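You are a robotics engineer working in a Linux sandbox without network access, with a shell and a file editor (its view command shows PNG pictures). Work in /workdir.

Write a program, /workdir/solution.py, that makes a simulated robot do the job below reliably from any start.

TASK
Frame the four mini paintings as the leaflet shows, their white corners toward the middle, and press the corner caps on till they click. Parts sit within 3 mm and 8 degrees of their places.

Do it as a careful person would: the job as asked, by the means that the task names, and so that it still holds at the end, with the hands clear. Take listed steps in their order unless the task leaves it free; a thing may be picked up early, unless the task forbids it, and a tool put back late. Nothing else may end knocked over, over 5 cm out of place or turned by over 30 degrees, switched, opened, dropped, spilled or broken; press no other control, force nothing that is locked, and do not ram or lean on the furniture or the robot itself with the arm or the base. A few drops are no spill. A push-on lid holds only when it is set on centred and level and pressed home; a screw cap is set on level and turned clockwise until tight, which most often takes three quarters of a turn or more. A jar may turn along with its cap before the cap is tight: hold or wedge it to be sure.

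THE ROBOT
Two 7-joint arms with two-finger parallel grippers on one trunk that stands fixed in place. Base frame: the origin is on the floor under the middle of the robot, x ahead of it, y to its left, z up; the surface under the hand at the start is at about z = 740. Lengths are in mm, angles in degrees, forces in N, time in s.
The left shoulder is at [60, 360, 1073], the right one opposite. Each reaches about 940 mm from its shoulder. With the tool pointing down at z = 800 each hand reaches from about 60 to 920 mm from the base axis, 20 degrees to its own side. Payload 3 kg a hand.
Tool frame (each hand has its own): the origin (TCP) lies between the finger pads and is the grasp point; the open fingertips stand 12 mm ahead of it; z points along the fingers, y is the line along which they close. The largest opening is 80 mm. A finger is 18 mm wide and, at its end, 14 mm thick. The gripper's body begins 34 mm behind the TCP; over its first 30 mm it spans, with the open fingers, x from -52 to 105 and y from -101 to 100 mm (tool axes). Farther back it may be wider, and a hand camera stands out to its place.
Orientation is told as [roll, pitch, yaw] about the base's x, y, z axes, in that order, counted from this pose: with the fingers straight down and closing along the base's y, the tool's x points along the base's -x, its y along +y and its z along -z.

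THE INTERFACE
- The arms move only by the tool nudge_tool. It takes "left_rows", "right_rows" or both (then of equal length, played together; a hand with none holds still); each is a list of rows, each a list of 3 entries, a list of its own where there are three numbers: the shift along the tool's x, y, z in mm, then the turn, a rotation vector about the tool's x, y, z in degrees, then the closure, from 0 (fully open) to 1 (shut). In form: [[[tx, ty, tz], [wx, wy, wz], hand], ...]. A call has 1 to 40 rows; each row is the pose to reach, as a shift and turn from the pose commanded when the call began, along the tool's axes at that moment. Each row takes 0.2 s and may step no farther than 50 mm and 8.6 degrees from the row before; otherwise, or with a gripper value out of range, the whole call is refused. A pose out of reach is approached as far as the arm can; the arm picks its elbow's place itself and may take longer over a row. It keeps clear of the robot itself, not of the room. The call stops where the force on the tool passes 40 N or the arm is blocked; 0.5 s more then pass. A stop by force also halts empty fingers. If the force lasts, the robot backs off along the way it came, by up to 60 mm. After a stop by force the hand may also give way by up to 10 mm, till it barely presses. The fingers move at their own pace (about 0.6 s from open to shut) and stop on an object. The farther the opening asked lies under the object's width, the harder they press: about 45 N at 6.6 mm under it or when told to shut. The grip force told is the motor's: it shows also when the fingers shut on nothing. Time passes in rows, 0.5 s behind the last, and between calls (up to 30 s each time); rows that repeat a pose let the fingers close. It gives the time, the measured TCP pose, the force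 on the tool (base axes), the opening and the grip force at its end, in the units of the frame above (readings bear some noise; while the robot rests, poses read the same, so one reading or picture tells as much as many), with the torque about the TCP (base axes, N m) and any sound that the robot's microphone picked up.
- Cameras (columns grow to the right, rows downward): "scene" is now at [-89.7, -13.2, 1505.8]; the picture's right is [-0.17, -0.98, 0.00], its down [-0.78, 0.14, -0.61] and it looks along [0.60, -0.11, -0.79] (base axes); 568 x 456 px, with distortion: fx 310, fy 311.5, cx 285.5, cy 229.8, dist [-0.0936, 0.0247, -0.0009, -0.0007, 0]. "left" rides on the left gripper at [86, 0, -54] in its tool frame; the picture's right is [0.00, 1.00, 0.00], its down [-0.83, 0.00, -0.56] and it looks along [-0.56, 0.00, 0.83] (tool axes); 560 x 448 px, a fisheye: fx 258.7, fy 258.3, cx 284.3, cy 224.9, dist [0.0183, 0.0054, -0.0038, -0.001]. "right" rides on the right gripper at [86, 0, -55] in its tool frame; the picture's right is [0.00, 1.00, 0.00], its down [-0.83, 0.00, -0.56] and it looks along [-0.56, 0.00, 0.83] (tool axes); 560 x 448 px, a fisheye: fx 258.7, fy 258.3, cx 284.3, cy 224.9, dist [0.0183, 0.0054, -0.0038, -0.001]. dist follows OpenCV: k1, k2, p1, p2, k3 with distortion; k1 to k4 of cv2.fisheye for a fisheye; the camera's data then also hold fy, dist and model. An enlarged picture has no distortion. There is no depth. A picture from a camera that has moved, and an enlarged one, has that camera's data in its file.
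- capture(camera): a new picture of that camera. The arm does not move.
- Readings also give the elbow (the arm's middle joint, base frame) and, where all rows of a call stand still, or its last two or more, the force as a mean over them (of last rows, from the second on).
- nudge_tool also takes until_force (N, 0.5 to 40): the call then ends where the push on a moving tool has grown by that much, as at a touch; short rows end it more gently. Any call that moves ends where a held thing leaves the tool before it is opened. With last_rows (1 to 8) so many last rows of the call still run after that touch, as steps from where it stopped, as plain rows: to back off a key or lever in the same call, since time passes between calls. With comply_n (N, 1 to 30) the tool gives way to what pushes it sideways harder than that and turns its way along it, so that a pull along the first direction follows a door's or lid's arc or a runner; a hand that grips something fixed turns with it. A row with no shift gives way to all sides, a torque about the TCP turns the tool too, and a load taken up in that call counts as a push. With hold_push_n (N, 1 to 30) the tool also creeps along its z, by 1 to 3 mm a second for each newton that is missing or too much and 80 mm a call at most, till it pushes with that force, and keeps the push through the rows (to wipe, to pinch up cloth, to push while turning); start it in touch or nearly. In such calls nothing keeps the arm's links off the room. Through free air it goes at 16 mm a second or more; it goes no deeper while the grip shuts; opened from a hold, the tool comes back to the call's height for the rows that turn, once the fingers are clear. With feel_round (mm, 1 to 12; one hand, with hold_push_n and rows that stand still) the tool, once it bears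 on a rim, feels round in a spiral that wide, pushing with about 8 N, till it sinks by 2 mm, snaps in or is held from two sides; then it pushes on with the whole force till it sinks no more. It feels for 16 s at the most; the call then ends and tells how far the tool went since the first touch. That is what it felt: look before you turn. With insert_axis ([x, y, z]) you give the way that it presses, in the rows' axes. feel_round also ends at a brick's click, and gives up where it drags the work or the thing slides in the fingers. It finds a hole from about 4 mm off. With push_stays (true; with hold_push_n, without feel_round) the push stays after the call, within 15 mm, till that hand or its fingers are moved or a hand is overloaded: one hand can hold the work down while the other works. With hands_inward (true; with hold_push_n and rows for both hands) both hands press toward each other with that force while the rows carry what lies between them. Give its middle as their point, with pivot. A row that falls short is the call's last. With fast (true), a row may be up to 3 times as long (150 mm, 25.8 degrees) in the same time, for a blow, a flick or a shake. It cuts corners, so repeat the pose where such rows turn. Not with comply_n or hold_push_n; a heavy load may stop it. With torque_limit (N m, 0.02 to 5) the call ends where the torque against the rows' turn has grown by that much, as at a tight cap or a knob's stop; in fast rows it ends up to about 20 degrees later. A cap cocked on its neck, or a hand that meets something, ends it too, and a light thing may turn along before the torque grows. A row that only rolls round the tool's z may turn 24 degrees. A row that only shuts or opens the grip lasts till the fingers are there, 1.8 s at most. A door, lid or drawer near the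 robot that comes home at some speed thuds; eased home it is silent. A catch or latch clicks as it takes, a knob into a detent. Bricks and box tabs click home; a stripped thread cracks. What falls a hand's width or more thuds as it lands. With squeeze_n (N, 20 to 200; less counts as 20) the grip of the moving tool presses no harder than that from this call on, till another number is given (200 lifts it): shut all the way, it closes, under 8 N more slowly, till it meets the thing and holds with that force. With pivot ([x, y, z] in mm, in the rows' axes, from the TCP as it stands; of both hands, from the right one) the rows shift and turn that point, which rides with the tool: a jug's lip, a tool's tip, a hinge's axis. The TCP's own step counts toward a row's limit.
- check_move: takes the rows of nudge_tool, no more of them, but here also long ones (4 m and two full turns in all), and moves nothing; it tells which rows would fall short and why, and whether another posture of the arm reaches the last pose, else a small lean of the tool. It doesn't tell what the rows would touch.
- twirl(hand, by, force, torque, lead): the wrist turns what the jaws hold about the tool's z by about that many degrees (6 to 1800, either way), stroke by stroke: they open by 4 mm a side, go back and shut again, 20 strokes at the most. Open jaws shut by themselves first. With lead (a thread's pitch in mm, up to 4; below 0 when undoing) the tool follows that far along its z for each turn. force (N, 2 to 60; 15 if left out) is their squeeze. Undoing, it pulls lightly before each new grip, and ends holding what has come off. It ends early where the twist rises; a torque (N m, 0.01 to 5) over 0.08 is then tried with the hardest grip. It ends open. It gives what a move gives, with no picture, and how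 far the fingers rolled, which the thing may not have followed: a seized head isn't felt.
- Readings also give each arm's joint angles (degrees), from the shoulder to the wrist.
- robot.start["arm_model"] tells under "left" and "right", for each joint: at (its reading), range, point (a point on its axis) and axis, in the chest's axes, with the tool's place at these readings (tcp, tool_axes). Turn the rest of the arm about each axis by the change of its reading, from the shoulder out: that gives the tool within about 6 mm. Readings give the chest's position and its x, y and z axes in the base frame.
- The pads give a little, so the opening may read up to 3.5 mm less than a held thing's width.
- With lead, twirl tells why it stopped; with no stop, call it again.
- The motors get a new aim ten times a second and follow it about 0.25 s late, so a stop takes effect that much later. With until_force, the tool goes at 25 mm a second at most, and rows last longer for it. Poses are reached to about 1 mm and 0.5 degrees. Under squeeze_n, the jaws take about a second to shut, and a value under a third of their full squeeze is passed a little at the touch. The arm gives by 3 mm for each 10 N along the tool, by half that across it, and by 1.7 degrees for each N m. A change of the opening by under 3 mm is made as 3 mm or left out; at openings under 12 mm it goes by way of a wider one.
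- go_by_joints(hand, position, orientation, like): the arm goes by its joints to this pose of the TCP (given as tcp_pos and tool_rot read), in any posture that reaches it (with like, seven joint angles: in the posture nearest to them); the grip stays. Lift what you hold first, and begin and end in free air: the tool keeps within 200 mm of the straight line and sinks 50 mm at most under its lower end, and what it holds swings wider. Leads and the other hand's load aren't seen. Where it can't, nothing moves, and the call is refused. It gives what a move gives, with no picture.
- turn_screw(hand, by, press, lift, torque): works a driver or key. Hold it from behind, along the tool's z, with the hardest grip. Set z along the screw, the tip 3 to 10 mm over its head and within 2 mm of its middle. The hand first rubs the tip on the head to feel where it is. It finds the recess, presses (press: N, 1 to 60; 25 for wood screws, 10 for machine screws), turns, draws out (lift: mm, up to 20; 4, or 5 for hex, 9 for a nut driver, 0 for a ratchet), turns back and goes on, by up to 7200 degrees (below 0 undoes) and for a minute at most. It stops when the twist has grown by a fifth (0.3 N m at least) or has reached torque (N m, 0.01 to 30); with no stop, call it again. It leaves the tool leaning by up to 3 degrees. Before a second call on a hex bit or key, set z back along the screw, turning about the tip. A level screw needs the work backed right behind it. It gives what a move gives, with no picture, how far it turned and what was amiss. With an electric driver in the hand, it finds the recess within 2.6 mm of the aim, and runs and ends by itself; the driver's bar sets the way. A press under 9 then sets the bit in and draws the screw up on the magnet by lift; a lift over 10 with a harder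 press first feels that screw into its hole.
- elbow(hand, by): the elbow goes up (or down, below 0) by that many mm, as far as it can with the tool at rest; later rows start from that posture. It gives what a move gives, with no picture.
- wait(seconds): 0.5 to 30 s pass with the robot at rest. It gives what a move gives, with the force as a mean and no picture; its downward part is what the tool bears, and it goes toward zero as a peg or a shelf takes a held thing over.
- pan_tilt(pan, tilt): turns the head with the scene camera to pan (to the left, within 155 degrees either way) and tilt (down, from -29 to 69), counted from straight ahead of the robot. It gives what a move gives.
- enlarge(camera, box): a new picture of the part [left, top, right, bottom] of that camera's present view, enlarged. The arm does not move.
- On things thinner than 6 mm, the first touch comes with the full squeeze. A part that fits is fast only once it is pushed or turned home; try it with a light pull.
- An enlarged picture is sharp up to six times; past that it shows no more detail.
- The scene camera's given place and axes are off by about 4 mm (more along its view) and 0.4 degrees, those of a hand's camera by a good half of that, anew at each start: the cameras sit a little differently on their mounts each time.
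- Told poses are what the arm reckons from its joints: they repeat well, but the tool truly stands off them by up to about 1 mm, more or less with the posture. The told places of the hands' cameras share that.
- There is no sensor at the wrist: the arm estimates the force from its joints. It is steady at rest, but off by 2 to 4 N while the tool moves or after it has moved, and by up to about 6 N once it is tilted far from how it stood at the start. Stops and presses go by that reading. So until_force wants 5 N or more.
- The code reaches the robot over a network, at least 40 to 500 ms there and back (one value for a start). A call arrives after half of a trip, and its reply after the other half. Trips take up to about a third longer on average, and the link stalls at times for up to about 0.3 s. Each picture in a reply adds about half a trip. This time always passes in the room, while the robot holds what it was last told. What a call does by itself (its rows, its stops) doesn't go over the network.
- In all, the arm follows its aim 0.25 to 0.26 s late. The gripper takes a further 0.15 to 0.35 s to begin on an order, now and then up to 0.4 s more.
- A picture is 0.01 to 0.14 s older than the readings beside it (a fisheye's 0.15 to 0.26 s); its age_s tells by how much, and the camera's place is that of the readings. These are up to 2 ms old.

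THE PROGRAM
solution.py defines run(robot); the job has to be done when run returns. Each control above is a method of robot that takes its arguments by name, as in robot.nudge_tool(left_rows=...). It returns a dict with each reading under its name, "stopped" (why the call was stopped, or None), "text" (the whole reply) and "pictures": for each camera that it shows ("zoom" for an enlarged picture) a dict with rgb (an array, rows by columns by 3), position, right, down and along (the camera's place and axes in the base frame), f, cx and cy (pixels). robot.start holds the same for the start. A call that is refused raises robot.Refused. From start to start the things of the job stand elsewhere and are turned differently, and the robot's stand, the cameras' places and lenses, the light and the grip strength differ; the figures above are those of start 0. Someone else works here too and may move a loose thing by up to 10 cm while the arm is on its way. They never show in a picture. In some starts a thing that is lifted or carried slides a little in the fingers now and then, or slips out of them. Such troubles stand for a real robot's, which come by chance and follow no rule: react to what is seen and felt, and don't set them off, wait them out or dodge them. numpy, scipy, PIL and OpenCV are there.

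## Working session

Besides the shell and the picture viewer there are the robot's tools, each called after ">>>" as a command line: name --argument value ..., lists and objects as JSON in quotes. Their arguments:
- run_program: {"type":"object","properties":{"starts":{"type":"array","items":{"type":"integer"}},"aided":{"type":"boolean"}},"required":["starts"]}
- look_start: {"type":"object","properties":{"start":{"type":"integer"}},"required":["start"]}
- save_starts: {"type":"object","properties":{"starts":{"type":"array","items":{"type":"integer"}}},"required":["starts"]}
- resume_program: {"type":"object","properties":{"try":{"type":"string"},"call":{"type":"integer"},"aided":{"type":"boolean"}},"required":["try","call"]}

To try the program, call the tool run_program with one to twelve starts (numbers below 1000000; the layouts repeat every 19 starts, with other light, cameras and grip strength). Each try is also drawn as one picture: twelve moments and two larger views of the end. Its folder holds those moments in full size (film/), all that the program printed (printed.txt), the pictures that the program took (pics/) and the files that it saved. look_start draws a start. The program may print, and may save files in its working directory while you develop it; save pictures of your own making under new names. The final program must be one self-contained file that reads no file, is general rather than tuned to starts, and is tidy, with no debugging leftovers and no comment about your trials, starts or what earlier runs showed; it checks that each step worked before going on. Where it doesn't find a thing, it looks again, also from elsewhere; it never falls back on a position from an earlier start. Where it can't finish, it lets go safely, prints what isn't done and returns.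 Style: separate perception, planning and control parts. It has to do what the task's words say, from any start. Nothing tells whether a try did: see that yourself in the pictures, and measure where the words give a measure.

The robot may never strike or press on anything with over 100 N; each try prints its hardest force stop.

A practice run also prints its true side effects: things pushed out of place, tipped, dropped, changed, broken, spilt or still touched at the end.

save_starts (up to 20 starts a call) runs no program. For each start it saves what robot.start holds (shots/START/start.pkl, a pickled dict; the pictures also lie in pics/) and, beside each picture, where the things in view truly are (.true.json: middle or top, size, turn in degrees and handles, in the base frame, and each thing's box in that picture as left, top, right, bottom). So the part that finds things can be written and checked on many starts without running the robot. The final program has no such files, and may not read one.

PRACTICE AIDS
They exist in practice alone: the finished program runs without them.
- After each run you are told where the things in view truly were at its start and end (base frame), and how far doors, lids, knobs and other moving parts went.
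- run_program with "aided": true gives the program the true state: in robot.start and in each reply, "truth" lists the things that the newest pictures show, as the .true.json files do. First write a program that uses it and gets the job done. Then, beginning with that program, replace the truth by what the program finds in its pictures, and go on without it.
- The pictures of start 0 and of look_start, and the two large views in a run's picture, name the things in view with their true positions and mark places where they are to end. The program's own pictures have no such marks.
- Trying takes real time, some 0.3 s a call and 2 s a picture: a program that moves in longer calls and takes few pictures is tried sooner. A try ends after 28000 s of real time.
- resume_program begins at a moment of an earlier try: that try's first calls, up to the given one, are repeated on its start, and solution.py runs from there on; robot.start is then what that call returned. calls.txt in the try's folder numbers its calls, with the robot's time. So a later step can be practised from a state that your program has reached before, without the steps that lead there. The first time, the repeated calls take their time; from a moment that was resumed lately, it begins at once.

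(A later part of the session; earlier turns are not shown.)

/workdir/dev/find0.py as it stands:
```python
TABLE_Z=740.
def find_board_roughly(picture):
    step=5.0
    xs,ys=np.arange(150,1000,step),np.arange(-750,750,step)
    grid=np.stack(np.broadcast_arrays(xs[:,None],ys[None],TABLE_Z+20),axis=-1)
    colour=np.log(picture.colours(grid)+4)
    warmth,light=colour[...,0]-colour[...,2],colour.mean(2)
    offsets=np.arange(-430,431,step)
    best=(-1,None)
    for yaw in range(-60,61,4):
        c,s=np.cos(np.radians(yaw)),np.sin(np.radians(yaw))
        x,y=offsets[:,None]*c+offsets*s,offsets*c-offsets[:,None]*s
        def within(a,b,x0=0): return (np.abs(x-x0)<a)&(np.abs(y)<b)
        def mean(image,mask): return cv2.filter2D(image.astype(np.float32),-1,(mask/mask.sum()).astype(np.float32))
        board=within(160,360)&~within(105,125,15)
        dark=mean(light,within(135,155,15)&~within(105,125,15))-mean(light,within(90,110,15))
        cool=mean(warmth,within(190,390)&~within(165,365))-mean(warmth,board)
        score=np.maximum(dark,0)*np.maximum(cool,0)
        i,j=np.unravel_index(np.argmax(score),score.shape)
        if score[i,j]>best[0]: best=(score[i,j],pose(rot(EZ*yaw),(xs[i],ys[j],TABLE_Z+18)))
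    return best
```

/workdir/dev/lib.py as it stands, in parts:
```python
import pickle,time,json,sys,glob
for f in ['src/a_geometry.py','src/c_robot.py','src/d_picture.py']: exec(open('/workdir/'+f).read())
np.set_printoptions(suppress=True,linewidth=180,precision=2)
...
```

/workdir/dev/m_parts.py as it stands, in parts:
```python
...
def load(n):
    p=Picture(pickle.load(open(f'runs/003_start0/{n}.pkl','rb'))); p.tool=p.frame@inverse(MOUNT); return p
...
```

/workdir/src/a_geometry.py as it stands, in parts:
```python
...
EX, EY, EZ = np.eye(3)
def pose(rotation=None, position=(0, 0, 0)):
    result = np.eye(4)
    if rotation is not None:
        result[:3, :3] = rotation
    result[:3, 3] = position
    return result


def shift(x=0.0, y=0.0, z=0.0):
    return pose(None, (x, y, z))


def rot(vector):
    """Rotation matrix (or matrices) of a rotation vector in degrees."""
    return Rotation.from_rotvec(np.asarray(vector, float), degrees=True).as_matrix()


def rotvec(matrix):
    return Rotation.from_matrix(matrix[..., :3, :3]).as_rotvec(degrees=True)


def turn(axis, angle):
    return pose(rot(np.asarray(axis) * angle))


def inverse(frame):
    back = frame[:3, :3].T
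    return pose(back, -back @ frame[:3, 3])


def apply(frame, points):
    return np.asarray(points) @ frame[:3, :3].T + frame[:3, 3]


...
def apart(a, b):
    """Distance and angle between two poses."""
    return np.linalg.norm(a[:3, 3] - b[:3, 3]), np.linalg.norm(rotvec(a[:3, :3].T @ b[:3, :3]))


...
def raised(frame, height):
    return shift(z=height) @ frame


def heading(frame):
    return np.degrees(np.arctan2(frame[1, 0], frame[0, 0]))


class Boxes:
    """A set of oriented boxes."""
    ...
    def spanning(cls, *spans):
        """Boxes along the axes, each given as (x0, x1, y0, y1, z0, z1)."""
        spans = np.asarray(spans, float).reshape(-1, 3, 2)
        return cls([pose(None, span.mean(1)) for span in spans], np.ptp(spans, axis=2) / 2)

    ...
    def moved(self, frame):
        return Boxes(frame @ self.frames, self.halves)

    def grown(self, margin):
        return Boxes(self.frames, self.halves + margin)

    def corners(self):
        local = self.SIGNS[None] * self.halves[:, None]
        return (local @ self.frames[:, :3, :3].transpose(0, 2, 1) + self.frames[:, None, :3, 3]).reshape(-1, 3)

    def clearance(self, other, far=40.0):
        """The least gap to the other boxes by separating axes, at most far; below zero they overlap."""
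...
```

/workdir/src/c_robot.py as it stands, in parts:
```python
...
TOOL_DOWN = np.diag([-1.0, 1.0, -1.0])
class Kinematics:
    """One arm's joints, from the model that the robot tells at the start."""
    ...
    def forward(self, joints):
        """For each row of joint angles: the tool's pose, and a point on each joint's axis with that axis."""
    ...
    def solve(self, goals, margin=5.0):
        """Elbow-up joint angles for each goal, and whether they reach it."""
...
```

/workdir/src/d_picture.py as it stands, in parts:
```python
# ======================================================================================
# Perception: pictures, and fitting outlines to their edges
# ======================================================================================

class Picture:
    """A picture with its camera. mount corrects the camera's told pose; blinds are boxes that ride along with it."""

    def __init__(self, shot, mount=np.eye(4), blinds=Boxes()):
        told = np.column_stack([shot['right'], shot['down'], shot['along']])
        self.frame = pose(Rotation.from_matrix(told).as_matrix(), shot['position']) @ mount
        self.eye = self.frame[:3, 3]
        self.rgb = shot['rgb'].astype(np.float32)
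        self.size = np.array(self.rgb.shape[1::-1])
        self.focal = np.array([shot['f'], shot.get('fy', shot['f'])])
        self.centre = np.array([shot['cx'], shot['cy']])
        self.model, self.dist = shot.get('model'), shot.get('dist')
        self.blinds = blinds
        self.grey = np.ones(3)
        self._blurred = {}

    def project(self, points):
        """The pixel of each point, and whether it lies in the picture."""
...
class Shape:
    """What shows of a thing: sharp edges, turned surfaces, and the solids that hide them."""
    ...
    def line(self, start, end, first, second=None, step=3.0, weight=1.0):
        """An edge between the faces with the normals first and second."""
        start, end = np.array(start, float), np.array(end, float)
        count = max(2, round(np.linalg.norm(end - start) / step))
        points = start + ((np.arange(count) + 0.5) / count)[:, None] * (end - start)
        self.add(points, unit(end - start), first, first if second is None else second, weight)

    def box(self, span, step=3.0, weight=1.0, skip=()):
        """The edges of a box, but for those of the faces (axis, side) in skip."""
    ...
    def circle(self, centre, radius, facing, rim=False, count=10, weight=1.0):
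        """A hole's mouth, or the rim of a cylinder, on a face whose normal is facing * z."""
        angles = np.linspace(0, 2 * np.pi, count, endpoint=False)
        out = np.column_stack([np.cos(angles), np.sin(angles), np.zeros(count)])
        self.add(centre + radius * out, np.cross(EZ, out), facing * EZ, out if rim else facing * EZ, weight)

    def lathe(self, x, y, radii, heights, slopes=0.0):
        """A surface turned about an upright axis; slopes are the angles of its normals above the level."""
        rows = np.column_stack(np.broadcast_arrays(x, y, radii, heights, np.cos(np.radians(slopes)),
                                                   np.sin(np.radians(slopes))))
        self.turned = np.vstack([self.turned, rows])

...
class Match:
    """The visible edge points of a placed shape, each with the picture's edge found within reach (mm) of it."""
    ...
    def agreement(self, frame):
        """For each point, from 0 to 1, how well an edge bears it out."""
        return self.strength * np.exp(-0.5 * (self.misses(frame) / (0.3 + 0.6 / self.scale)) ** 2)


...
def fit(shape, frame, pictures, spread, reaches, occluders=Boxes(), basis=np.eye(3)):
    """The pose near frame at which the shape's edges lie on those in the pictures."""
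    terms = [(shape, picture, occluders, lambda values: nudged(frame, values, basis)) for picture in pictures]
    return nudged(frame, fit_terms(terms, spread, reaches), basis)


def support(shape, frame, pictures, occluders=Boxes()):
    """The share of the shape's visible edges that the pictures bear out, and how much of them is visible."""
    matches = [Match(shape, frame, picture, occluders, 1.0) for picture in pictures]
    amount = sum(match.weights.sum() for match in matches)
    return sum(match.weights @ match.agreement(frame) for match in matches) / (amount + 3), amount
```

View /workdir/v/a.png

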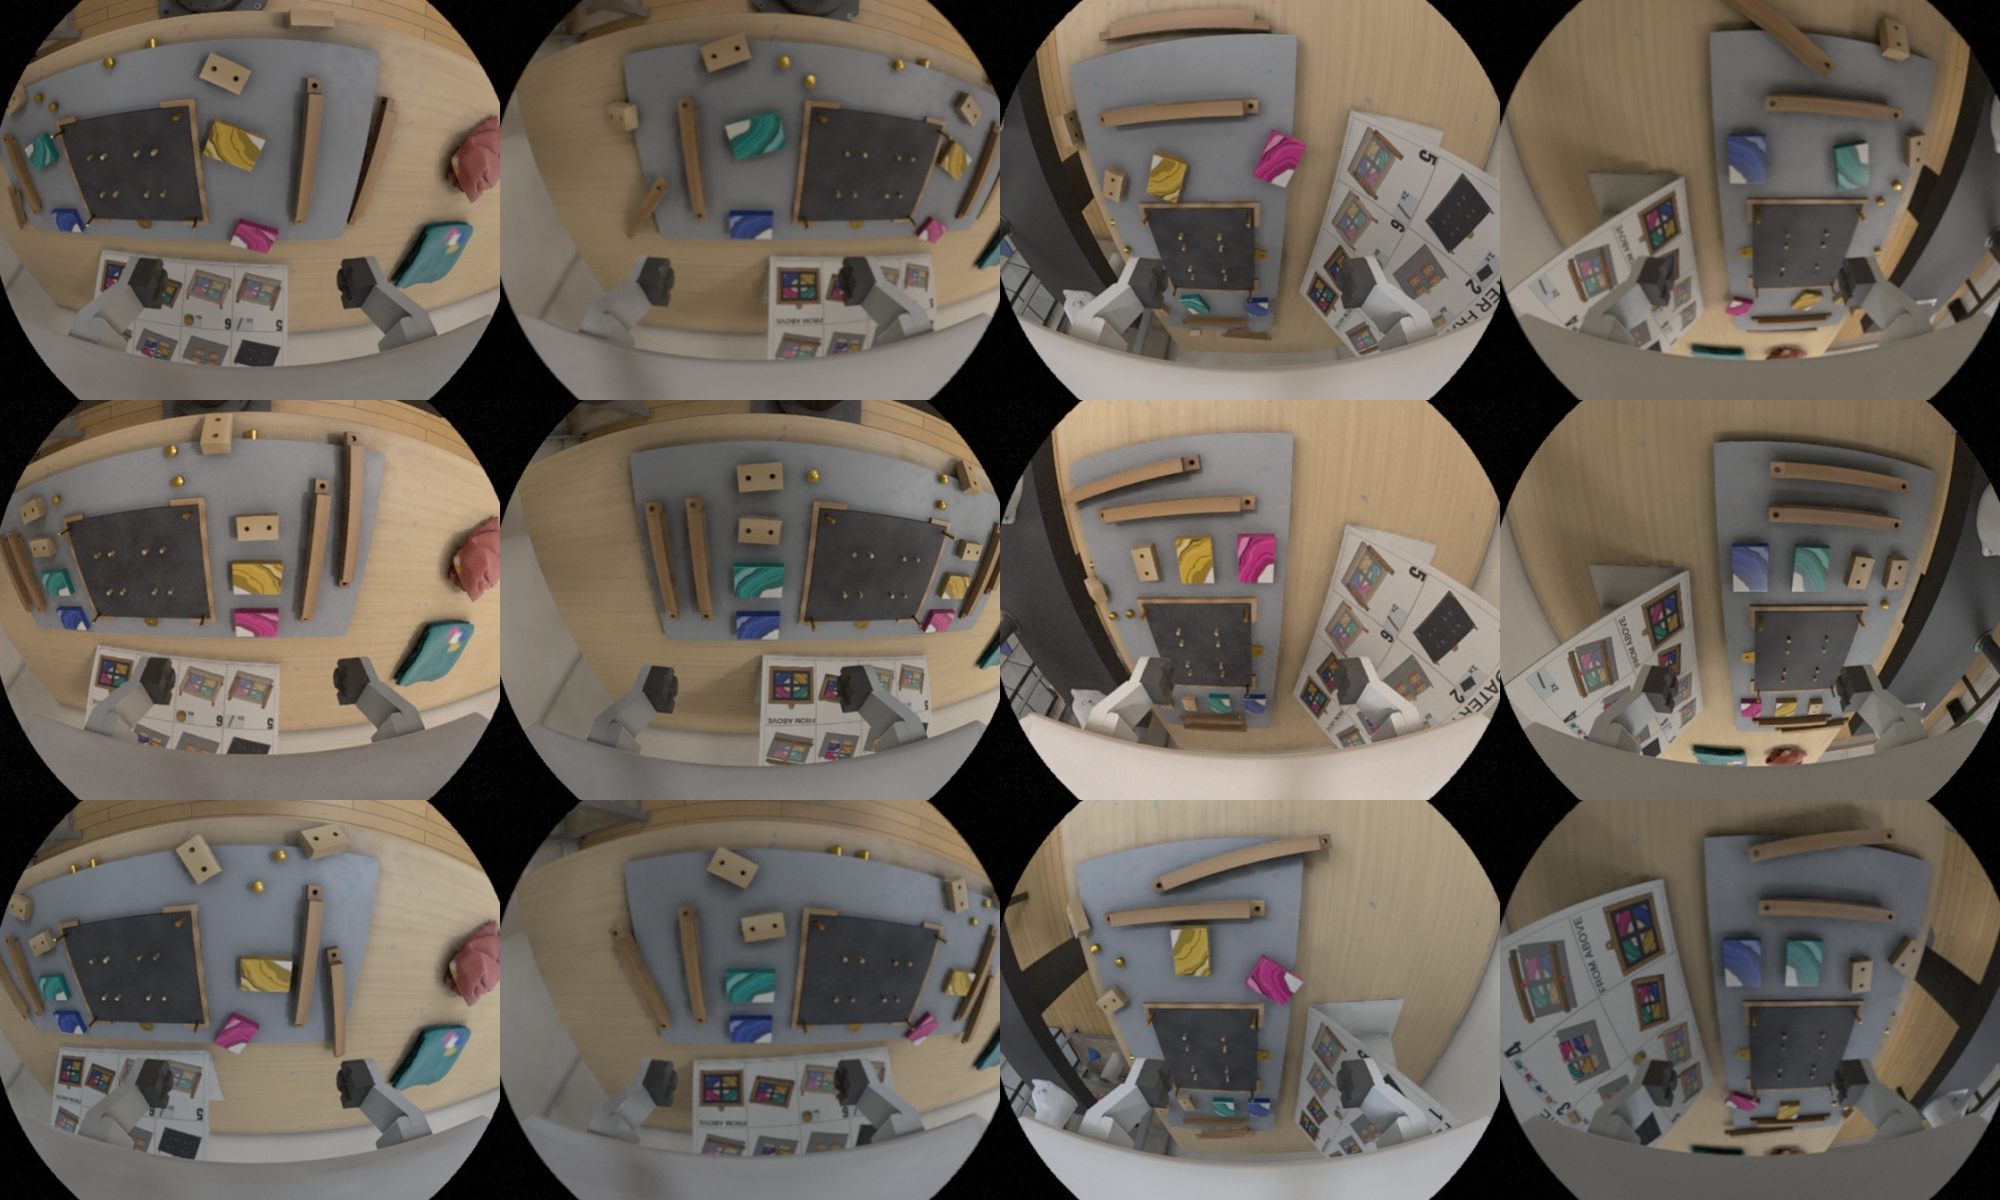

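View /workdir/v/b.png

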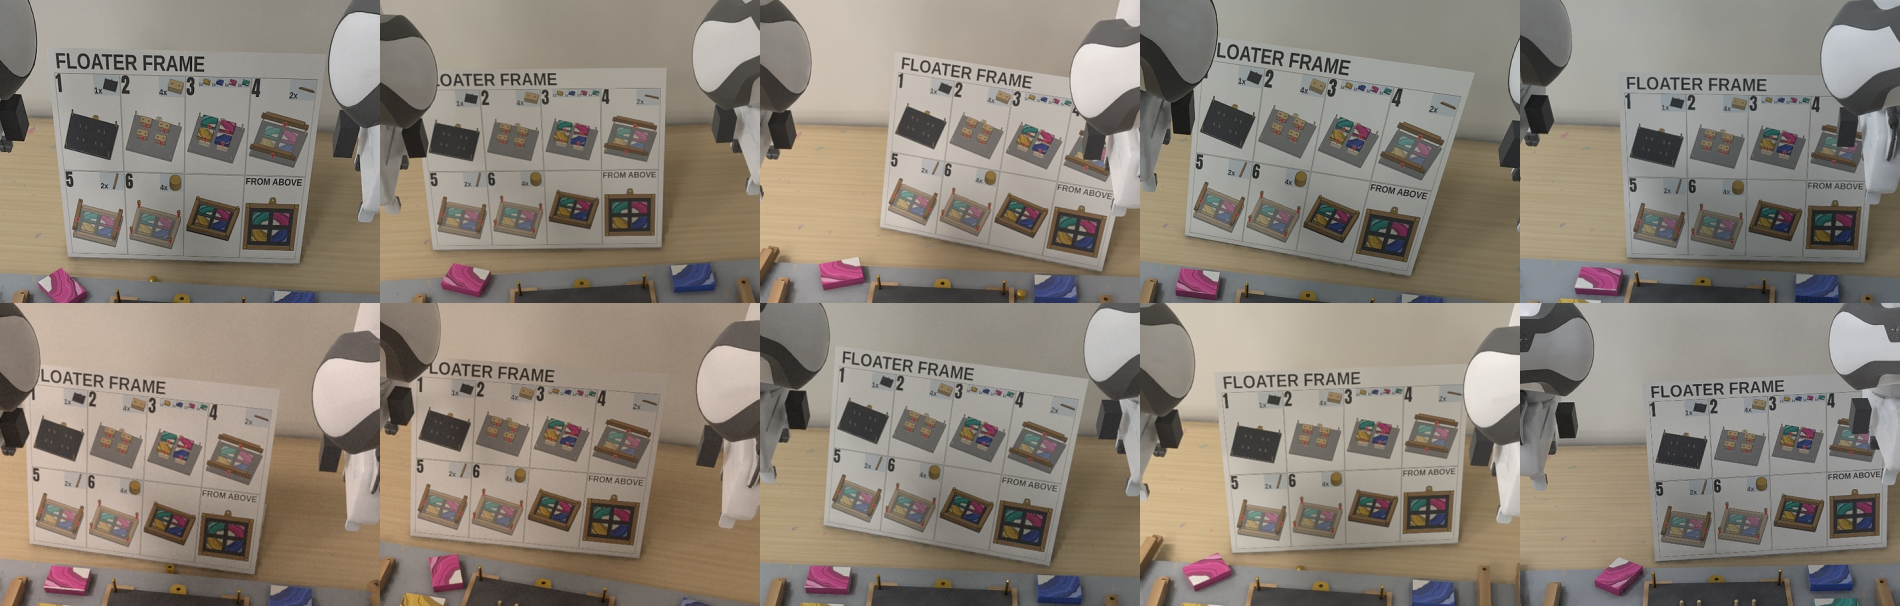

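```bash
cd /workdir && python3 - <<'E'
s=open('src/d_picture.py').read()
old=s[s.index('class Picture:'):s.index("        self.eye = self.frame[:3, 3]")]
new='''def told_frame(shot):
    """The pose that the robot tells for the camera of a picture."""
    told = np.column_stack([shot['right'], shot['down'], shot['along']])
    return pose(Rotation.from_matrix(told).as_matrix(), shot['position'])


class Picture:
    """A picture with the pose of its camera. blinds are boxes of the robot that stand in its view."""

    def __init__(self, shot, frame=None, blinds=Boxes()):
        self.frame = told_frame(shot) if frame is None else frame
'''
open('src/d_picture.py','w').write(s.replace(old,new))
E
cat >> src/c_robot.py <<'E'


def finger_boxes(gap, widest=None):
    """The fingers, in the tool's frame, over all openings from gap to widest."""
    inner, outer = gap / 2, (gap if widest is None else widest) / 2
    steps = ((0.0, 13.5, -6.0, 12.0), (3.0, 20.0, -14.0, -6.0), (7.0, 27.0, -34.0, -14.0))
    return Boxes.spanning(*[(-9, 9, *sorted((side * (inner + near), side * (outer + far))), back, front)
                            for near, far, back, front in steps for side in (-1, 1)])


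PALM = Boxes.spanning((-22, 22, -102, 102, -100, -34))
HAND = PALM + Boxes.spanning((-53, -22, -17, 17, -110, -58), (60, 106, -22, 22, -110, -42),
                             (-60, 60, -60, 60, -300, -100))
E
cat > src/e_kit.py <<'E'


# ======================================================================================
# The kit and its leaflet. The board's frame lies on top of the work board, under the
# middle of the back panel, with x toward the panel's hanger.
# ======================================================================================

BOARD_THICKNESS = 18.0
BOARD_SPAN = np.array([[-175.0, 145.0], [-360.0, 360.0]])
PANEL_TOP, PEG_TOP, POST_TOP = 8.0, 20.0, 40.0
QUARTERS = ((1, 1), (1, -1), (-1, 1), (-1, -1))
ACROSS = turn(EZ, -90)


def board_shape():
    """The work board with the back panel in its jig."""
    shape = Shape()
    for s in (-1, 1):
        shape.line((s * 93.9, -70 if s < 0 else 20, PANEL_TOP), (s * 93.9, 70, PANEL_TOP), EZ, step=6)
        shape.line((BOARD_SPAN[0, (s + 1) // 2], -355, 0), (BOARD_SPAN[0, (s + 1) // 2], 355, 0), EZ, step=12)
        shape.line((-170, s * 360, 0), (140, s * 360, 0), EZ, step=12)
    for s, t in QUARTERS:
        shape.line((s * 93.9, t * 75, PANEL_TOP), (s * 93.9, t * 110, PANEL_TOP), EZ, step=5)
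        shape.line((s * 90, t * 114, PANEL_TOP), (0, t * 114, PANEL_TOP), EZ, step=6)
        shape.line((s * 101.7, t * 76, 7.4), (s * 101.7, t * 120, 7.4), EZ, step=5)
        shape.line((s * 94, t * 121.7, 7.4), (0, t * 121.7, 7.4), EZ, step=6)
        shape.lathe(s * 84, t * 104, 2.9, np.linspace(12, 38, 14))
        shape.circle((s * 84, t * 104, POST_TOP), 2.9, 1, rim=True)
        for y in (30, 58):
            shape.lathe(s * 34, t * y, 2.9, np.linspace(10, 18, 4))
            shape.circle((s * 34, t * y, PEG_TOP), 2.9, 1, rim=True)
    return shape


def spacer_shape():
    span = (-26, 26, -16, 16, -10, 10)
    shape = Shape(Boxes.spanning(span))
    shape.box(span, step=2.5)
    for s, t in QUARTERS:
        shape.circle((s * 14, 0, t * 10), 3.5, t)
    return shape


def painting_shape():
    span = (-35, 35, -25, 25, -8, 8)
    shape = Shape(Boxes.spanning(span))
    shape.box(span, step=2.5)
    return shape


def rail_shape(length, laps):
    """A rail whose half laps are at its top (laps = 1) or its bottom (laps = -1)."""
    end, shoulder = length / 2, length / 2 - 18
    whole, short = (-end, end, -9, 9, *sorted((0, 12 * laps))), (-shoulder, shoulder, -9, 9, *sorted((0, -12 * laps)))
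    shape = Shape(Boxes.spanning(whole, short, (-shoulder, shoulder, -9, 9, -2, 2)))
    shape.box(whole, step=4, weight=0.6, skip=[(2, int(laps < 0))])
    shape.box(short, step=4, weight=0.6, skip=[(2, int(laps > 0))])
    for s, t in QUARTERS:
        shape.line((s * shoulder, t * 9, 0), (s * end, t * 9, 0), -laps * EZ, t * EY)
        shape.line((s * end, t * 9, 0), (s * end, 0, 0), -laps * EZ, s * EX)
        shape.circle((s * (end - 9), 0, 6 * (laps + t)), 3.8, t)
    return shape


def cap_shape():
    shape = Shape()
    shape.circle((0, 0, -6.75), 7.5, -1, rim=True, count=28)
    shape.circle((0, 0, 4.35), 7.5, 1, rim=True, count=28)
    shape.circle((0, 0, -6.75), 3.3, -1, count=14)
    shape.lathe(0, 0, 7.5, np.linspace(-5.8, 3.4, 7))
    return shape


@dataclass(eq=False)
class Kind:
    """A kind of part. Its frame lies in its middle, with x along it and z up in the finished frame."""

    name: str
    size: tuple
    shape: Shape
    places: list
    symmetries: tuple = (np.eye(4),)
    lead: float = 0.0

    def __post_init__(self):
        self.half = np.array(self.size) / 2
        self.box = Boxes(np.eye(4), self.half)
        self.solids = self.shape.solids if len(self.shape.solids) else self.box


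def painting(colour, quarter):
    return Kind(f'{colour} painting', (70, 50, 16), painting_shape(),
                [shift(34 * quarter[0], 44 * quarter[1], PANEL_TOP + 18) @ ACROSS], lead=10)


HALF_TURNS = (np.eye(4), turn(EZ, 180))
BOARD = board_shape()
SPACER = Kind('spacer', (52, 32, 20), spacer_shape(),
              [shift(34 * s, 44 * t, PANEL_TOP + 10) @ ACROSS for s, t in QUARTERS], HALF_TURNS, PEG_TOP - PANEL_TOP)
PAINTINGS = [painting(*entry) for entry in zip(('teal', 'pink', 'gold', 'blue'), QUARTERS)]
LONG_RAIL = Kind('long rail', (226, 18, 24), rail_shape(226, -1),
                 [shift(84 * s, 0, PANEL_TOP + 12) @ ACROSS for s in (1, -1)], HALF_TURNS, POST_TOP - PANEL_TOP)
SHORT_RAIL = Kind('short rail', (186, 18, 24), rail_shape(186, 1),
                  [shift(0, 104 * s, PANEL_TOP + 12) for s in (1, -1)], HALF_TURNS, POST_TOP - PANEL_TOP - 12)
CAP = Kind('cap', (15, 15, 13.5), cap_shape(), [shift(84 * s, 104 * t, PANEL_TOP + 24 + 6.75) for s, t in QUARTERS],
           tuple(turn(EZ, angle) for angle in range(0, 360, 15)), POST_TOP - PANEL_TOP - 24)
STEPS = ([SPACER], PAINTINGS, [LONG_RAIL], [SHORT_RAIL], [CAP])


def pads_shape():
    """The edges of the wide open fingers' dark pads, in the tool's frame."""
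    shape = Shape()
    for s in (-1, 1):
        shape.line((8.75, s * 49.2, -4.8), (8.75, s * 49.2, 7), EX, step=0.7)
        shape.line((7.75, s * 48.2, -5.8), (-7.75, s * 48.2, -5.8), -EZ, step=0.7)
        shape.line((8.75, s * 41, 9.27), (8.75, s * 47.5, 9.27), EX, step=0.35)
        shape.line((-8.75, s * 41, -5.8), (-8.75, s * 47.5, -5.8), -EZ, step=0.35)
    return shape
E
cat > src/h_control.py <<'E'


# ======================================================================================
# Control: the hands
# ======================================================================================

def tool_pose(reply, side):
    angles = Rotation.from_euler('xyz', reply[f'{side}_tool_rot'], degrees=True)
    return pose(angles.as_matrix() @ TOOL_DOWN, reply[f'{side}_tcp_pos'])


def between(start, end, pace):
    """Poses from start to end, no farther apart than pace and than a row may turn."""
    distance, angle = apart(start, end)
    count = int(np.ceil(max(distance / pace, angle / 8.2, 1e-6)))
    way = rotvec(start[:3, :3].T @ end[:3, :3])
    return [pose(start[:3, :3] @ rot(way * share), start[:3, 3] + share * (end - start)[:3, 3])
            for share in np.arange(1, count + 1) / count]


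class Hand:
    """One arm with its gripper and its camera."""

    def __init__(self, robot, side):
        self.robot, self.side = robot, side
        self.outward = 1 if side == 'left' else -1
        self.kinematics = Kinematics(robot.start, side)
        self.read(robot.start)
        self.opening = 80.0
        self.lens = robot.start['pictures'][side]
        self.mount = inverse(self.pose) @ told_frame(self.lens)

    def read(self, reply):
        self.pose = tool_pose(reply, self.side)
        self.gap = reply[f'{self.side}_finger_gap']
        self.force = np.array(reply[f'{self.side}_contact_force'])
        self.joints = np.array(reply[f'{self.side}_joint angles'])

    def rows(self, poses):
        steps = inverse(self.pose) @ np.array(poses)
        return [[step[:3, 3].tolist(), rotvec(step).tolist(), 1 - self.opening / 80] for step in steps]

    def play(self, poses, **options):
        reply = self.robot.nudge_tool(**{f'{self.side}_rows': self.rows(poses)}, **options)
        self.read(reply)
        return reply

    def move(self, *path, pace=45.0, **options):
        """Go through the poses of the path. Returns the last reply, which tells if the move was stopped."""
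        poses = [step for start, end in zip([self.pose, *path], path) for step in between(start, end, pace)]
        poses.append(poses[-1])
        while True:
            turned = np.cumsum([apart(a, b)[1] for a, b in zip([self.pose, *poses], poses)])
            count = min(36, np.searchsorted(turned, 165.0))
            reply = self.play(poses[:count], **options)
            poses = poses[count:]
            if reply['stopped'] or not poses:
                return reply
            poses = between(self.pose, poses[0], 45.0) + poses[1:]

    def settle(self, goal, within=0.25):
        for _ in range(4):
            distance, angle = apart(self.pose, goal)
            if distance < within and angle < within:
                break
            self.move(goal)

    def set_opening(self, opening, **options):
        self.opening = float(np.clip(opening, 0, 80))
        return self.play([self.pose] * 2, **options)

    def picture(self, shot):
        return Picture(shot, self.pose @ self.mount, (finger_boxes(self.gap).grown(0.5) + PALM).moved(self.pose))

    def look(self, points=None):
        """A picture from the hand's camera, enlarged to the given points if there are any."""
        if points is None:
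            return self.picture(self.robot.capture(camera=self.side)['pictures'][self.side])
        whole = self.picture(self.lens)
        pixels = whole.project(points)[0]
        middle, half = (pixels.min(0) + pixels.max(0)) / 2, max(40.0, np.ptp(pixels, axis=0).max() / 2)
        low = np.clip(middle - half, 0, whole.size - 60)
        high = np.clip(middle + half, low + 60, whole.size)
        return self.picture(self.robot.enlarge(camera=self.side, box=[int(v) for v in (*low, *high)])['pictures']['zoom'])

    def calibrate(self):
        """Find where the camera truly sits, from how it sees the open fingers."""
        pads = [Boxes.spanning((-12, 12, *sorted((s * 34, s * 56)), -9, 15)).moved(self.pose) for s in (-1, 1)]
        pictures = [self.look(pad.corners()) for pad in pads]
        for picture in pictures:
            picture.blinds = Boxes()
        shape = pads_shape()
        seen = fit(shape, self.pose, pictures, (3, 3, 3, 0.02, 0.02, 0.02), (6, 4, 2, 1, 0.5))
        self.mount = inverse(seen) @ self.pose @ self.mount
        return support(shape, seen, pictures)[0]
E
cat > dev/dbg.py <<'E'


import pickle,time,os
np.set_printoptions(suppress=True,linewidth=200,precision=2)
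LOG=open('log.txt','w')
def log(*a):
    print(*a,file=LOG); LOG.flush()
_play=Hand.play
def play(self,poses,**kw):
    o=_play(self,poses,**kw); k=self.side
    extra=[l for l in o['text'].split('\n') if not l.startswith(('left','right','chest','head','clock'))]
    log('  ',k[0],o['clock'],'n',len(poses),'aim',poses[-1][:3,3].round(1),'err',(self.pose-poses[-1])[:3,3].round(1),round(apart(self.pose,poses[-1])[1],1),'F',o[k+'_contact_force'],'gap',self.gap,o[k+'_finger_force'],kw or '',o['stopped'] or '',extra or '')
    return o
Hand.play=play
def draw(pic,items,scale=1,gamma=0.7):
    im=(255*(pic.rgb[...,::-1]/255.)**gamma).astype(np.uint8).copy()
    for it in items:
        m=Match(it[0],it[1],pic,it[2] if len(it)>2 else Boxes(),1.0)
        for uv,a in zip(m.pixels,m.agreement(it[1])):
            cv2.circle(im,tuple((uv*16).astype(int)),16,(0,255,0) if a>0.4 else (0,0,255),-1,cv2.LINE_AA,4)
    return im
def keep(name,pic,items=()):
    cv2.imwrite('d_'+name+'.jpg',draw(pic,items))
def down(x,y,z,yaw=0,pitch=0): return pose(rot(EZ*yaw)@TOOL_DOWN@rot(EY*pitch),(x,y,z))
E
cat > dev/e4.py <<'E'
def run(robot):
    start=int(os.getcwd().split('start')[-1]); OFF={17:0,4:0.7,36:1.3,23:2.0}.get(start,0)
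    H={k:Hand(robot,k) for k in ('left','right')}
    B=find_board_roughly(Picture(robot.start['pictures']['scene']))[1]@shift(15)
    truth={}
    for k,h in H.items():
        h.move(B@down(-59,190*h.outward,246)); log('cal',h.calibrate(),h.mount[:3,3])
    pics=[h.look() for h in H.values()]
    B=fit(BOARD,B,pics,(15,15,5,1,1,3),(25,15,8,4,2,1.5)); log('board',B[:3,3],rotvec(B),support(BOARD,B,pics))
    T=[t for k in ('left','right','scene') for t in robot.capture(camera=k)['truth']]
    parts=[]
    for t in T:
        kind={'spacer block':SPACER,'long rail':LONG_RAIL,'short rail':SHORT_RAIL,'corner cap':CAP,**{p.name.replace(' ',' mini '):p for p in PAINTINGS}}.get(t['name'])
        if kind and not any(np.linalg.norm(p[1][:3,3]-t['middle'])<3 for p in parts): parts.append([kind,pose(rot(EZ*t['turn']),t['middle']),False])
    log(len(parts))
    park=lambda h: h.move(raised(h.pose,max(0,B[2,3]+200-h.pose[2,3])),B@down(-60,330*h.outward,230))
    for h in H.values(): park(h)
    def occl(skip=None):
        b=Boxes()
        for p in parts:
            if p is not skip: b=b+p[0].solids.moved(p[1]).grown(1)
        return b
    h=H['left']
    if start in (17,4):
        h.opening=0; h.move(B@down(100,400,60)); pic=h.look(); Bl=fit(BOARD,B,[pic],(2,2,2,.2,.2,.2),(4,2,1.5),occl()); log('Bl',Bl[:3,3])
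        if start==17: y0,x0=360,-120
        else: y0,x0=360,-60
        h.move(B@down(x0,353,60)); h.move(B@down(x0,353,16)); h.move(B@down(x0,353,6),pace=2,until_force=6); log('TOUCH mat',apply(inverse(B),h.pose[:3,3]))
        for depth in (4,10,16):
            h.move(B@down(x0,h.pose[1,3]-B[1,3],30),B@down(x0,385,30),B@down(x0,385,12-depth)); h.settle(B@down(x0,385,12-depth))
            h.move(B@down(x0,365,12-depth),pace=2,until_force=6); log('TOUCH wall',depth,apply(inverse(B),h.pose[:3,3])); h.move(B@down(x0,385,12-depth))
        h.opening=80; park(h)
    last=None; n=0
    for step in STEPS:
        for kind in step:
            for place in kind.places:
                n+=1
                free=[p for p in parts if p[0] is kind and not p[2] and p[1][2,3]>760]
                if not free: continue
                part=min(free,key=lambda p:np.linalg.norm((p[1]-B@place)[:3,3])); part[2]=True
                h=H['left' if part[1][1,3]>B[1,3] else 'right']
                if last not in (None,h): park(last)
                last=h
                depth={'spacer':14,'cap':9}.get(kind.name,12); top=kind.half[2]
                best=None
                for a in (range(0,360,15) if kind is CAP else (0,90,180,270)):
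                    G=down(0,0,top+12-depth,a); w=15 if kind is CAP else 2*kind.half[1 if a%180==0 else 0]
                    if w>75: continue
                    for S in kind.symmetries[:2]:
                        q,ok=h.kinematics.solve([part[1]@G,B@place@S@G,raised(part[1]@G,80)])
                        c=(finger_boxes(w,min(80,w+12))+HAND).moved(part[1]@G).clearance(occl(part))
                        wall=Boxes.spanning((290,300,-500,500,-20,300),(175,290,-500,500,-20,300)).moved(B)
                        if ok.all() and c>0 and HAND.moved(B@place@S@G).clearance(wall)>0 and HAND.moved(part[1]@G).clearance(wall)>0:
                            cost=np.abs(q[:,6]-(h.kinematics.low[6]+h.kinematics.high[6])/2).max()+0.5*abs(q[0,6]-q[1,6])-3*min(c,10)
                            if best is None or cost<best[0]: best=(cost,G,S,w,q)
                if best is None: log('no grasp',kind.name); continue
                _,G,S,w,q=best; log('PART',n,kind.name,h.side,part[1][:3,3],'w',w,q[:2].round(0).tolist())
                def travel(goal,qg):
                    ys=np.unwrap([heading(t@pose(TOOL_DOWN)) for t in h.kinematics.forward(np.linspace(h.joints,qg,12))[0]],period=360)
                    z=max(h.pose[2,3],goal[2,3],B[2,3]+85); y1=ys[-1]+(heading(goal@pose(TOOL_DOWN))-ys[-1]+180)%360-180
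                    path=[raised(h.pose,z-h.pose[2,3])]+[down(*(h.pose[:2,3]+(goal-h.pose)[:2,3]*f),z,ys[0]+(y1-ys[0])*f) for f in (1/3,2/3,1)]+[goal]
                    if n in (1,5): t=time.time(); log('CHECK',robot.check_move(**{h.side+'_rows':h.rows(path)}),time.time()-t)
                    h.move(*path)
                h.opening=80; travel(raised(part[1]@G,70),q[2])
                pic=h.look(kind.box.grown(15).moved(part[1]).corners()); old=part[1]
                part[1]=fit(kind.shape,old,[pic],(3,3,1,.3,.3,3),(4,2,1,.7),occl(part)); log('seen',(part[1]-old)[:3,3],support(kind.shape,part[1],[pic],occl(part))); keep(f'{n}a',pic,[(kind.shape,part[1],occl(part))])
                h.opening=min(80,w+12); h.move(raised(part[1]@G,15)); h.move(part[1]@G,pace=8); h.settle(part[1]@G,.5)
                h.set_opening(0,squeeze_n=30); held=inverse(h.pose)@part[1]; held[1,3]=0
                goal=B@place@S
                travel(raised(goal,kind.lead+14)@inverse(held),q[1])
                view=np.vstack([kind.box.grown(6).moved(h.pose@held).corners(),kind.box.grown(10).moved(goal).corners()])
                pics=[h.look(),h.look(view if 'rail' not in kind.name else apply(h.pose,[[0,-25,0],[0,25,0],[90,-25,50],[90,25,50]]))]
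                now=fit(kind.shape,h.pose@held,pics,(2,.3,1,1,2,1),(3,2,1,.7),basis=h.pose[:3,:3]); h2=inverse(h.pose)@now
                part[1]=now; Bl=fit(BOARD,B,pics,(2,2,2,.3,.3,.3),(3,2,1,1),occl())
                log('held',(h2-held)[:3,3],rotvec(h2@inverse(held)),support(kind.shape,now,pics),'board',(Bl-B)[:3,3],rotvec(Bl@inverse(B)),support(BOARD,Bl,pics,occl()))
                for i,p in enumerate(pics): keep(f'{n}b{i}',p,[(kind.shape,now),(BOARD,Bl,occl())])
                pickle.dump(dict(pics=pics,pose=h.pose,held=held,h2=h2,B=B,Bl=Bl,kind=kind.name,occl=occl(part)),open(f'fit{n}.pkl','wb')) if False else None
                ang=np.radians(n*67); goal=shift(OFF*np.cos(ang),OFF*np.sin(ang))@Bl@place@S; tool=goal@inverse(h2)
                h.move(raised(tool,kind.lead+3)); h.settle(raised(tool,kind.lead+3))
                o=h.move(raised(tool,-4),pace=3,until_force=7); log('SEAT',kind.name,'off',OFF,apply(inverse(Bl@place),(h.pose@h2)[:3,3]))
                if (h.pose-tool)[2,3]>(2 if kind is not CAP else 6.5) + 3*('paint' in kind.name):
                    o=h.play([h.pose]*3,hold_push_n=10,feel_round=3); log('SEAT2',kind.name,apply(inverse(Bl@place),(h.pose@h2)[:3,3]))
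                    if (h.pose-tool)[2,3]>2: h.move(raised(h.pose,-4-(h.pose-tool)[2,3]),pace=3,until_force=7); log('SEAT3',kind.name,apply(inverse(Bl@place),(h.pose@h2)[:3,3]))
                if kind is CAP:
                    for f in (12,20,30):
                        o=h.move(raised(h.pose,-12),pace=2,until_force=f); log('PRESS',f,apply(inverse(Bl@place),(h.pose@h2)[:3,3]))
                        if 'click' in o['text']: break
                part[1]=h.pose@h2
                h.set_opening(w+3.5); h.move(raised(h.pose,25),pace=10); h.opening=80; h.move(raised(h.pose,45))
                pic=h.look(kind.box.grown(15).moved(part[1]).corners())
                part[1]=fit(kind.shape,part[1],[pic],(2,2,2,1,1,2),(3,2,1,.7),occl(part)); log('AFTER',apply(inverse(Bl@place),part[1][:3,3]),support(kind.shape,part[1],[pic],occl(part))); keep(f'{n}c',pic,[(kind.shape,part[1],occl(part))])
    park(last)
E
python3 - <<'E'
import pickle
S=pickle.load(open('/workdir/data/survey17.pkl','rb')); print(S['v1_left']['read']['truth'][:2])
E
cat src/a_geometry.py src/c_robot.py src/d_picture.py src/e_kit.py src/h_control.py dev/find0.py dev/dbg.py dev/e4.py > solution.py
```

```text
[{'name': 'spacer block', 'centre': [378.0, 289.0, 768.0], 'size': [52.0, 32.0, 20.0], 'yaw': -96.0, 'tilt': 0, 'foot_top_z': [758.0, 778.0]}, {'name': 'teal mini painting', 'centre': [429.0, -121.0, 766.0], 'size': [70.0, 50.0, 16.0], 'yaw': 141.0, 'tilt': 0, 'foot_top_z': [758.0, 774.0]}]
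```

```bash
cd /workdir && sed -i "s/t\['middle'\]/t['centre']/g; s/t\['turn'\]/t['yaw']/g" dev/e4.py && cat src/a_geometry.py src/c_robot.py src/d_picture.py src/e_kit.py src/h_control.py dev/find0.py dev/dbg.py dev/e4.py > solution.py
```

```text
(no output)
```

>>> run_program --starts '[17,4,36,23]' --aided true

```text
start 17: the program ran to its end; ended at 364 s after 260 calls; force stops 4, the hardest at 51 N; side effects: none; picture: runs/006_start17/film.png
truly, at the start (base frame, mm): spacer block middle [378.0, 289.0, 768.0], turned -96.0 degrees; teal mini painting middle [429.0, -121.0, 766.0], turned 141.0 degrees; spacer block middle [309.0, -122.0, 768.0], turned -27.0 degrees; pink mini painting middle [568.0, 271.0, 766.0], turned -53.0 degrees; spacer block middle [307.0, 33.0, 768.0], turned 5.0 degrees; blue mini painting middle [550.0, -120.0, 766.0], turned -90.0 degrees; spacer block middle [303.0, -231.0, 768.0], turned -63.0 degrees; gold mini painting middle [465.0, 260.0, 766.0], turned -90.0 degrees; long rail middle [435.0, 340.0, 770.0], turned 0.0 degrees; short rail middle [519.0, -203.0, 770.0], turned -3.0 degrees; long rail middle [535.0, 397.0, 770.0], turned -10.0 degrees; short rail middle [530.0, -271.0, 770.0], turned -2.0 degrees; corner cap middle [281.0, 236.0, 765.0], turned 57.0 degrees; corner cap middle [605.0, 111.0, 747.0], turned 95.0 degrees; corner cap middle [325.0, 203.0, 765.0], turned -85.0 degrees; corner cap middle [326.0, -52.0, 765.0], turned 109.0 degrees
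truly, at the end (base frame, mm): spacer block middle [389.0, 272.0, 768.0], turned -97.0 degrees; teal mini painting middle [498.0, 94.0, 789.0], turned -93.0 degrees; spacer block middle [493.0, 8.0, 780.0], turned -93.0 degrees; pink mini painting middle [578.0, 251.0, 766.0], turned -54.0 degrees; spacer block middle [498.0, 95.0, 783.0], turned -93.0 degrees; blue mini painting middle [425.0, 11.0, 778.0], turned -93.0 degrees; spacer block middle [305.0, -245.0, 768.0], turned -64.0 degrees; gold mini painting middle [431.0, 98.0, 780.0], turned -93.0 degrees; long rail middle [446.0, 322.0, 770.0], turned -1.0 degrees; short rail middle [468.0, 157.0, 787.0], turned -3.0 degrees; long rail middle [378.0, 57.0, 783.0], turned -93.0 degrees; short rail middle [457.0, -51.0, 780.0], turned -3.0 degrees; corner cap middle [292.0, 221.0, 765.0], turned 56.0 degrees; corner cap middle [547.0, 211.0, 765.0], turned -13.0 degrees; corner cap middle [334.0, -60.0, 765.0], turned 110.0 degrees; frame back panel middle [474.0, 52.0, 783.0], turned -93.0 degrees

start 4: the program ran to its end; ended at 512 s after 313 calls; force stops 3, the hardest at 59 N; side effects: none; picture: runs/006_start4/film.png
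truly, at the start (base frame, mm): spacer block middle [382.0, 178.0, 768.0], turned -51.0 degrees; teal mini painting middle [459.0, -237.0, 766.0], turned -87.0 degrees; spacer block middle [366.0, -247.0, 768.0], turned -112.0 degrees; pink mini painting middle [550.0, 160.0, 766.0], turned 90.0 degrees; spacer block middle [287.0, 157.0, 768.0], turned -7.0 degrees; blue mini painting middle [550.0, -220.0, 766.0], turned -90.0 degrees; spacer block middle [290.0, -213.0, 768.0], turned 52.0 degrees; gold mini painting middle [460.0, 139.0, 766.0], turned 93.0 degrees; long rail middle [435.0, 240.0, 770.0], turned 0.0 degrees; short rail middle [435.0, -300.0, 770.0], turned 0.0 degrees; long rail middle [494.0, 282.0, 770.0], turned 4.0 degrees; short rail middle [374.0, -366.0, 770.0], turned 168.0 degrees; corner cap middle [306.0, 28.0, 765.0], turned -143.0 degrees; corner cap middle [614.0, -138.0, 747.0], turned 153.0 degrees; corner cap middle [295.0, 102.0, 765.0], turned 147.0 degrees; corner cap middle [312.0, -140.0, 765.0], turned -109.0 degrees
truly, at the end (base frame, mm): teal mini painting middle [485.0, 14.0, 783.0], turned -90.0 degrees; spacer block middle [366.0, -247.0, 768.0], turned -112.0 degrees; pink mini painting middle [514.0, 140.0, 766.0], turned 89.0 degrees; spacer block middle [416.0, 14.0, 777.0], turned -89.0 degrees; blue mini painting middle [415.0, -75.0, 775.0], turned -88.0 degrees; spacer block middle [290.0, -213.0, 768.0], turned 52.0 degrees; gold mini painting middle [416.0, 15.0, 783.0], turned -89.0 degrees; long rail middle [435.0, 240.0, 770.0], turned 0.0 degrees; short rail middle [450.0, 73.0, 785.0], turned 0.0 degrees; long rail middle [367.0, -31.0, 779.0], turned -90.0 degrees; short rail middle [450.0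, -134.0, 779.0], turned -180.0 degrees; corner cap middle [534.0, 74.0, 798.0], turned 0.0 degrees; corner cap middle [614.0, -138.0, 747.0], turned 153.0 degrees; corner cap middle [367.0, 68.0, 810.0], turned 14.0 degrees; corner cap middle [535.0, -134.0, 798.0], turned 0.0 degrees; red long-sleeved shirt middle [412.0, 624.0, 765.0], its own corners (two of the hem, then the upper outer ends) [[464.0, 540.0, 743.0], [419.0, 745.0, 742.0], [394.0, 669.0, 743.0], [434.0, 594.0, 748.0]], the middle of its top edge [333.0, 640.0, 747.0], 16% lying open

start 36: the program ran to its end; ended at 345 s after 247 calls; force stops 1, the hardest at 40 N; side effects: none; picture: runs/006_start36/film.png
truly, at the start (base frame, mm): spacer block middle [378.0, 289.0, 768.0], turned -96.0 degrees; teal mini painting middle [429.0, -121.0, 766.0], turned 141.0 degrees; spacer block middle [309.0, -122.0, 768.0], turned -27.0 degrees; pink mini painting middle [568.0, 271.0, 766.0], turned -53.0 degrees; spacer block middle [307.0, 33.0, 768.0], turned 5.0 degrees; blue mini painting middle [550.0, -120.0, 766.0], turned -90.0 degrees; spacer block middle [303.0, -231.0, 768.0], turned -63.0 degrees; gold mini painting middle [465.0, 260.0, 766.0], turned -90.0 degrees; long rail middle [435.0, 340.0, 770.0], turned 0.0 degrees; short rail middle [519.0, -203.0, 770.0], turned -3.0 degrees; long rail middle [535.0, 397.0, 770.0], turned -10.0 degrees; short rail middle [530.0, -271.0, 770.0], turned -2.0 degrees; corner cap middle [281.0, 236.0, 765.0], turned 57.0 degrees; corner cap middle [605.0, 111.0, 747.0], turned 95.0 degrees; corner cap middle [325.0, 203.0, 765.0], turned -85.0 degrees; corner cap middle [326.0, -52.0, 765.0], turned 109.0 degrees
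truly, at the end (base frame, mm): spacer block middle [378.0, 289.0, 768.0], turned -96.0 degrees; teal mini painting middle [368.0, -124.0, 766.0], turned 140.0 degrees; spacer block middle [484.0, 27.0, 777.0], turned -90.0 degrees; pink mini painting middle [568.0, 271.0, 766.0], turned -53.0 degrees; spacer block middle [484.0, 115.0, 777.0], turned -90.0 degrees; blue mini painting middle [414.0, 27.0, 775.0], turned -90.0 degrees; spacer block middle [303.0, -231.0, 768.0], turned -63.0 degrees; gold mini painting middle [415.0, 116.0, 775.0], turned -90.0 degrees; long rail middle [435.0, 340.0, 770.0], turned 0.0 degrees; short rail middle [450.0, 175.0, 779.0], turned 0.0 degrees; long rail middle [366.0, 69.0, 779.0], turned -90.0 degrees; short rail middle [450.0, -34.0, 779.0], turned 0.0 degrees; corner cap middle [281.0, 236.0, 765.0], turned 57.0 degrees; corner cap middle [605.0, 111.0, 747.0], turned 95.0 degrees; corner cap middle [534.0, 174.0, 798.0], turned -1.0 degrees; corner cap middle [534.0, -34.0, 798.0], turned 0.0 degrees

start 23: the program ran to its end; ended at 492 s after 266 calls; force stops 1, the hardest at 45 N; side effects: none; picture: runs/006_start23/film.png
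truly, at the start (base frame, mm): spacer block middle [382.0, 178.0, 768.0], turned -51.0 degrees; teal mini painting middle [459.0, -237.0, 766.0], turned -86.0 degrees; spacer block middle [366.0, -247.0, 768.0], turned -111.0 degrees; pink mini painting middle [550.0, 160.0, 766.0], turned 90.0 degrees; spacer block middle [287.0, 157.0, 768.0], turned -7.0 degrees; blue mini painting middle [550.0, -220.0, 766.0], turned -90.0 degrees; spacer block middle [290.0, -213.0, 768.0], turned 52.0 degrees; gold mini painting middle [460.0, 139.0, 766.0], turned 93.0 degrees; long rail middle [435.0, 240.0, 770.0], turned 0.0 degrees; short rail middle [435.0, -300.0, 770.0], turned 0.0 degrees; long rail middle [494.0, 282.0, 770.0], turned 4.0 degrees; short rail middle [374.0, -366.0, 770.0], turned 169.0 degrees; corner cap middle [306.0, 28.0, 765.0], turned -143.0 degrees; corner cap middle [614.0, -138.0, 747.0], turned 153.0 degrees; corner cap middle [295.0, 102.0, 765.0], turned 147.0 degrees; corner cap middle [312.0, -140.0, 765.0], turned -109.0 degrees
truly, at the end (base frame, mm): teal mini painting middle [485.0, 13.0, 783.0], turned -88.0 degrees; spacer block middle [366.0, -247.0, 768.0], turned -111.0 degrees; pink mini painting middle [485.0, -73.0, 775.0], turned -90.0 degrees; blue mini painting middle [412.0, -74.0, 775.0], turned -90.0 degrees; spacer block middle [290.0, -213.0, 768.0], turned 52.0 degrees; gold mini painting middle [416.0, 13.0, 783.0], turned -90.0 degrees; long rail middle [435.0, 240.0, 770.0], turned 0.0 degrees; short rail middle [450.0, 73.0, 779.0], turned 0.0 degrees; long rail middle [367.0, -30.0, 779.0], turned -90.0 degrees; short rail middle [374.0, -366.0, 770.0], turned 169.0 degrees; corner cap middle [535.0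, 74.0, 798.0], turned 1.0 degrees; corner cap middle [614.0, -138.0, 747.0], turned 153.0 degrees; corner cap middle [367.0, 74.0, 798.0], turned 14.0 degrees; corner cap middle [534.0, -134.0, 798.0], turned 1.0 degrees; red long-sleeved shirt middle [412.0, 624.0, 765.0], its own corners (two of the hem, then the upper outer ends) [[463.0, 540.0, 743.0], [418.0, 745.0, 742.0], [393.0, 669.0, 743.0], [434.0, 594.0, 748.0]], the middle of its top edge [333.0, 641.0, 747.0], 16% lying open; frame back panel middle [462.0, -30.0, 778.0], turned -90.0 degrees
```

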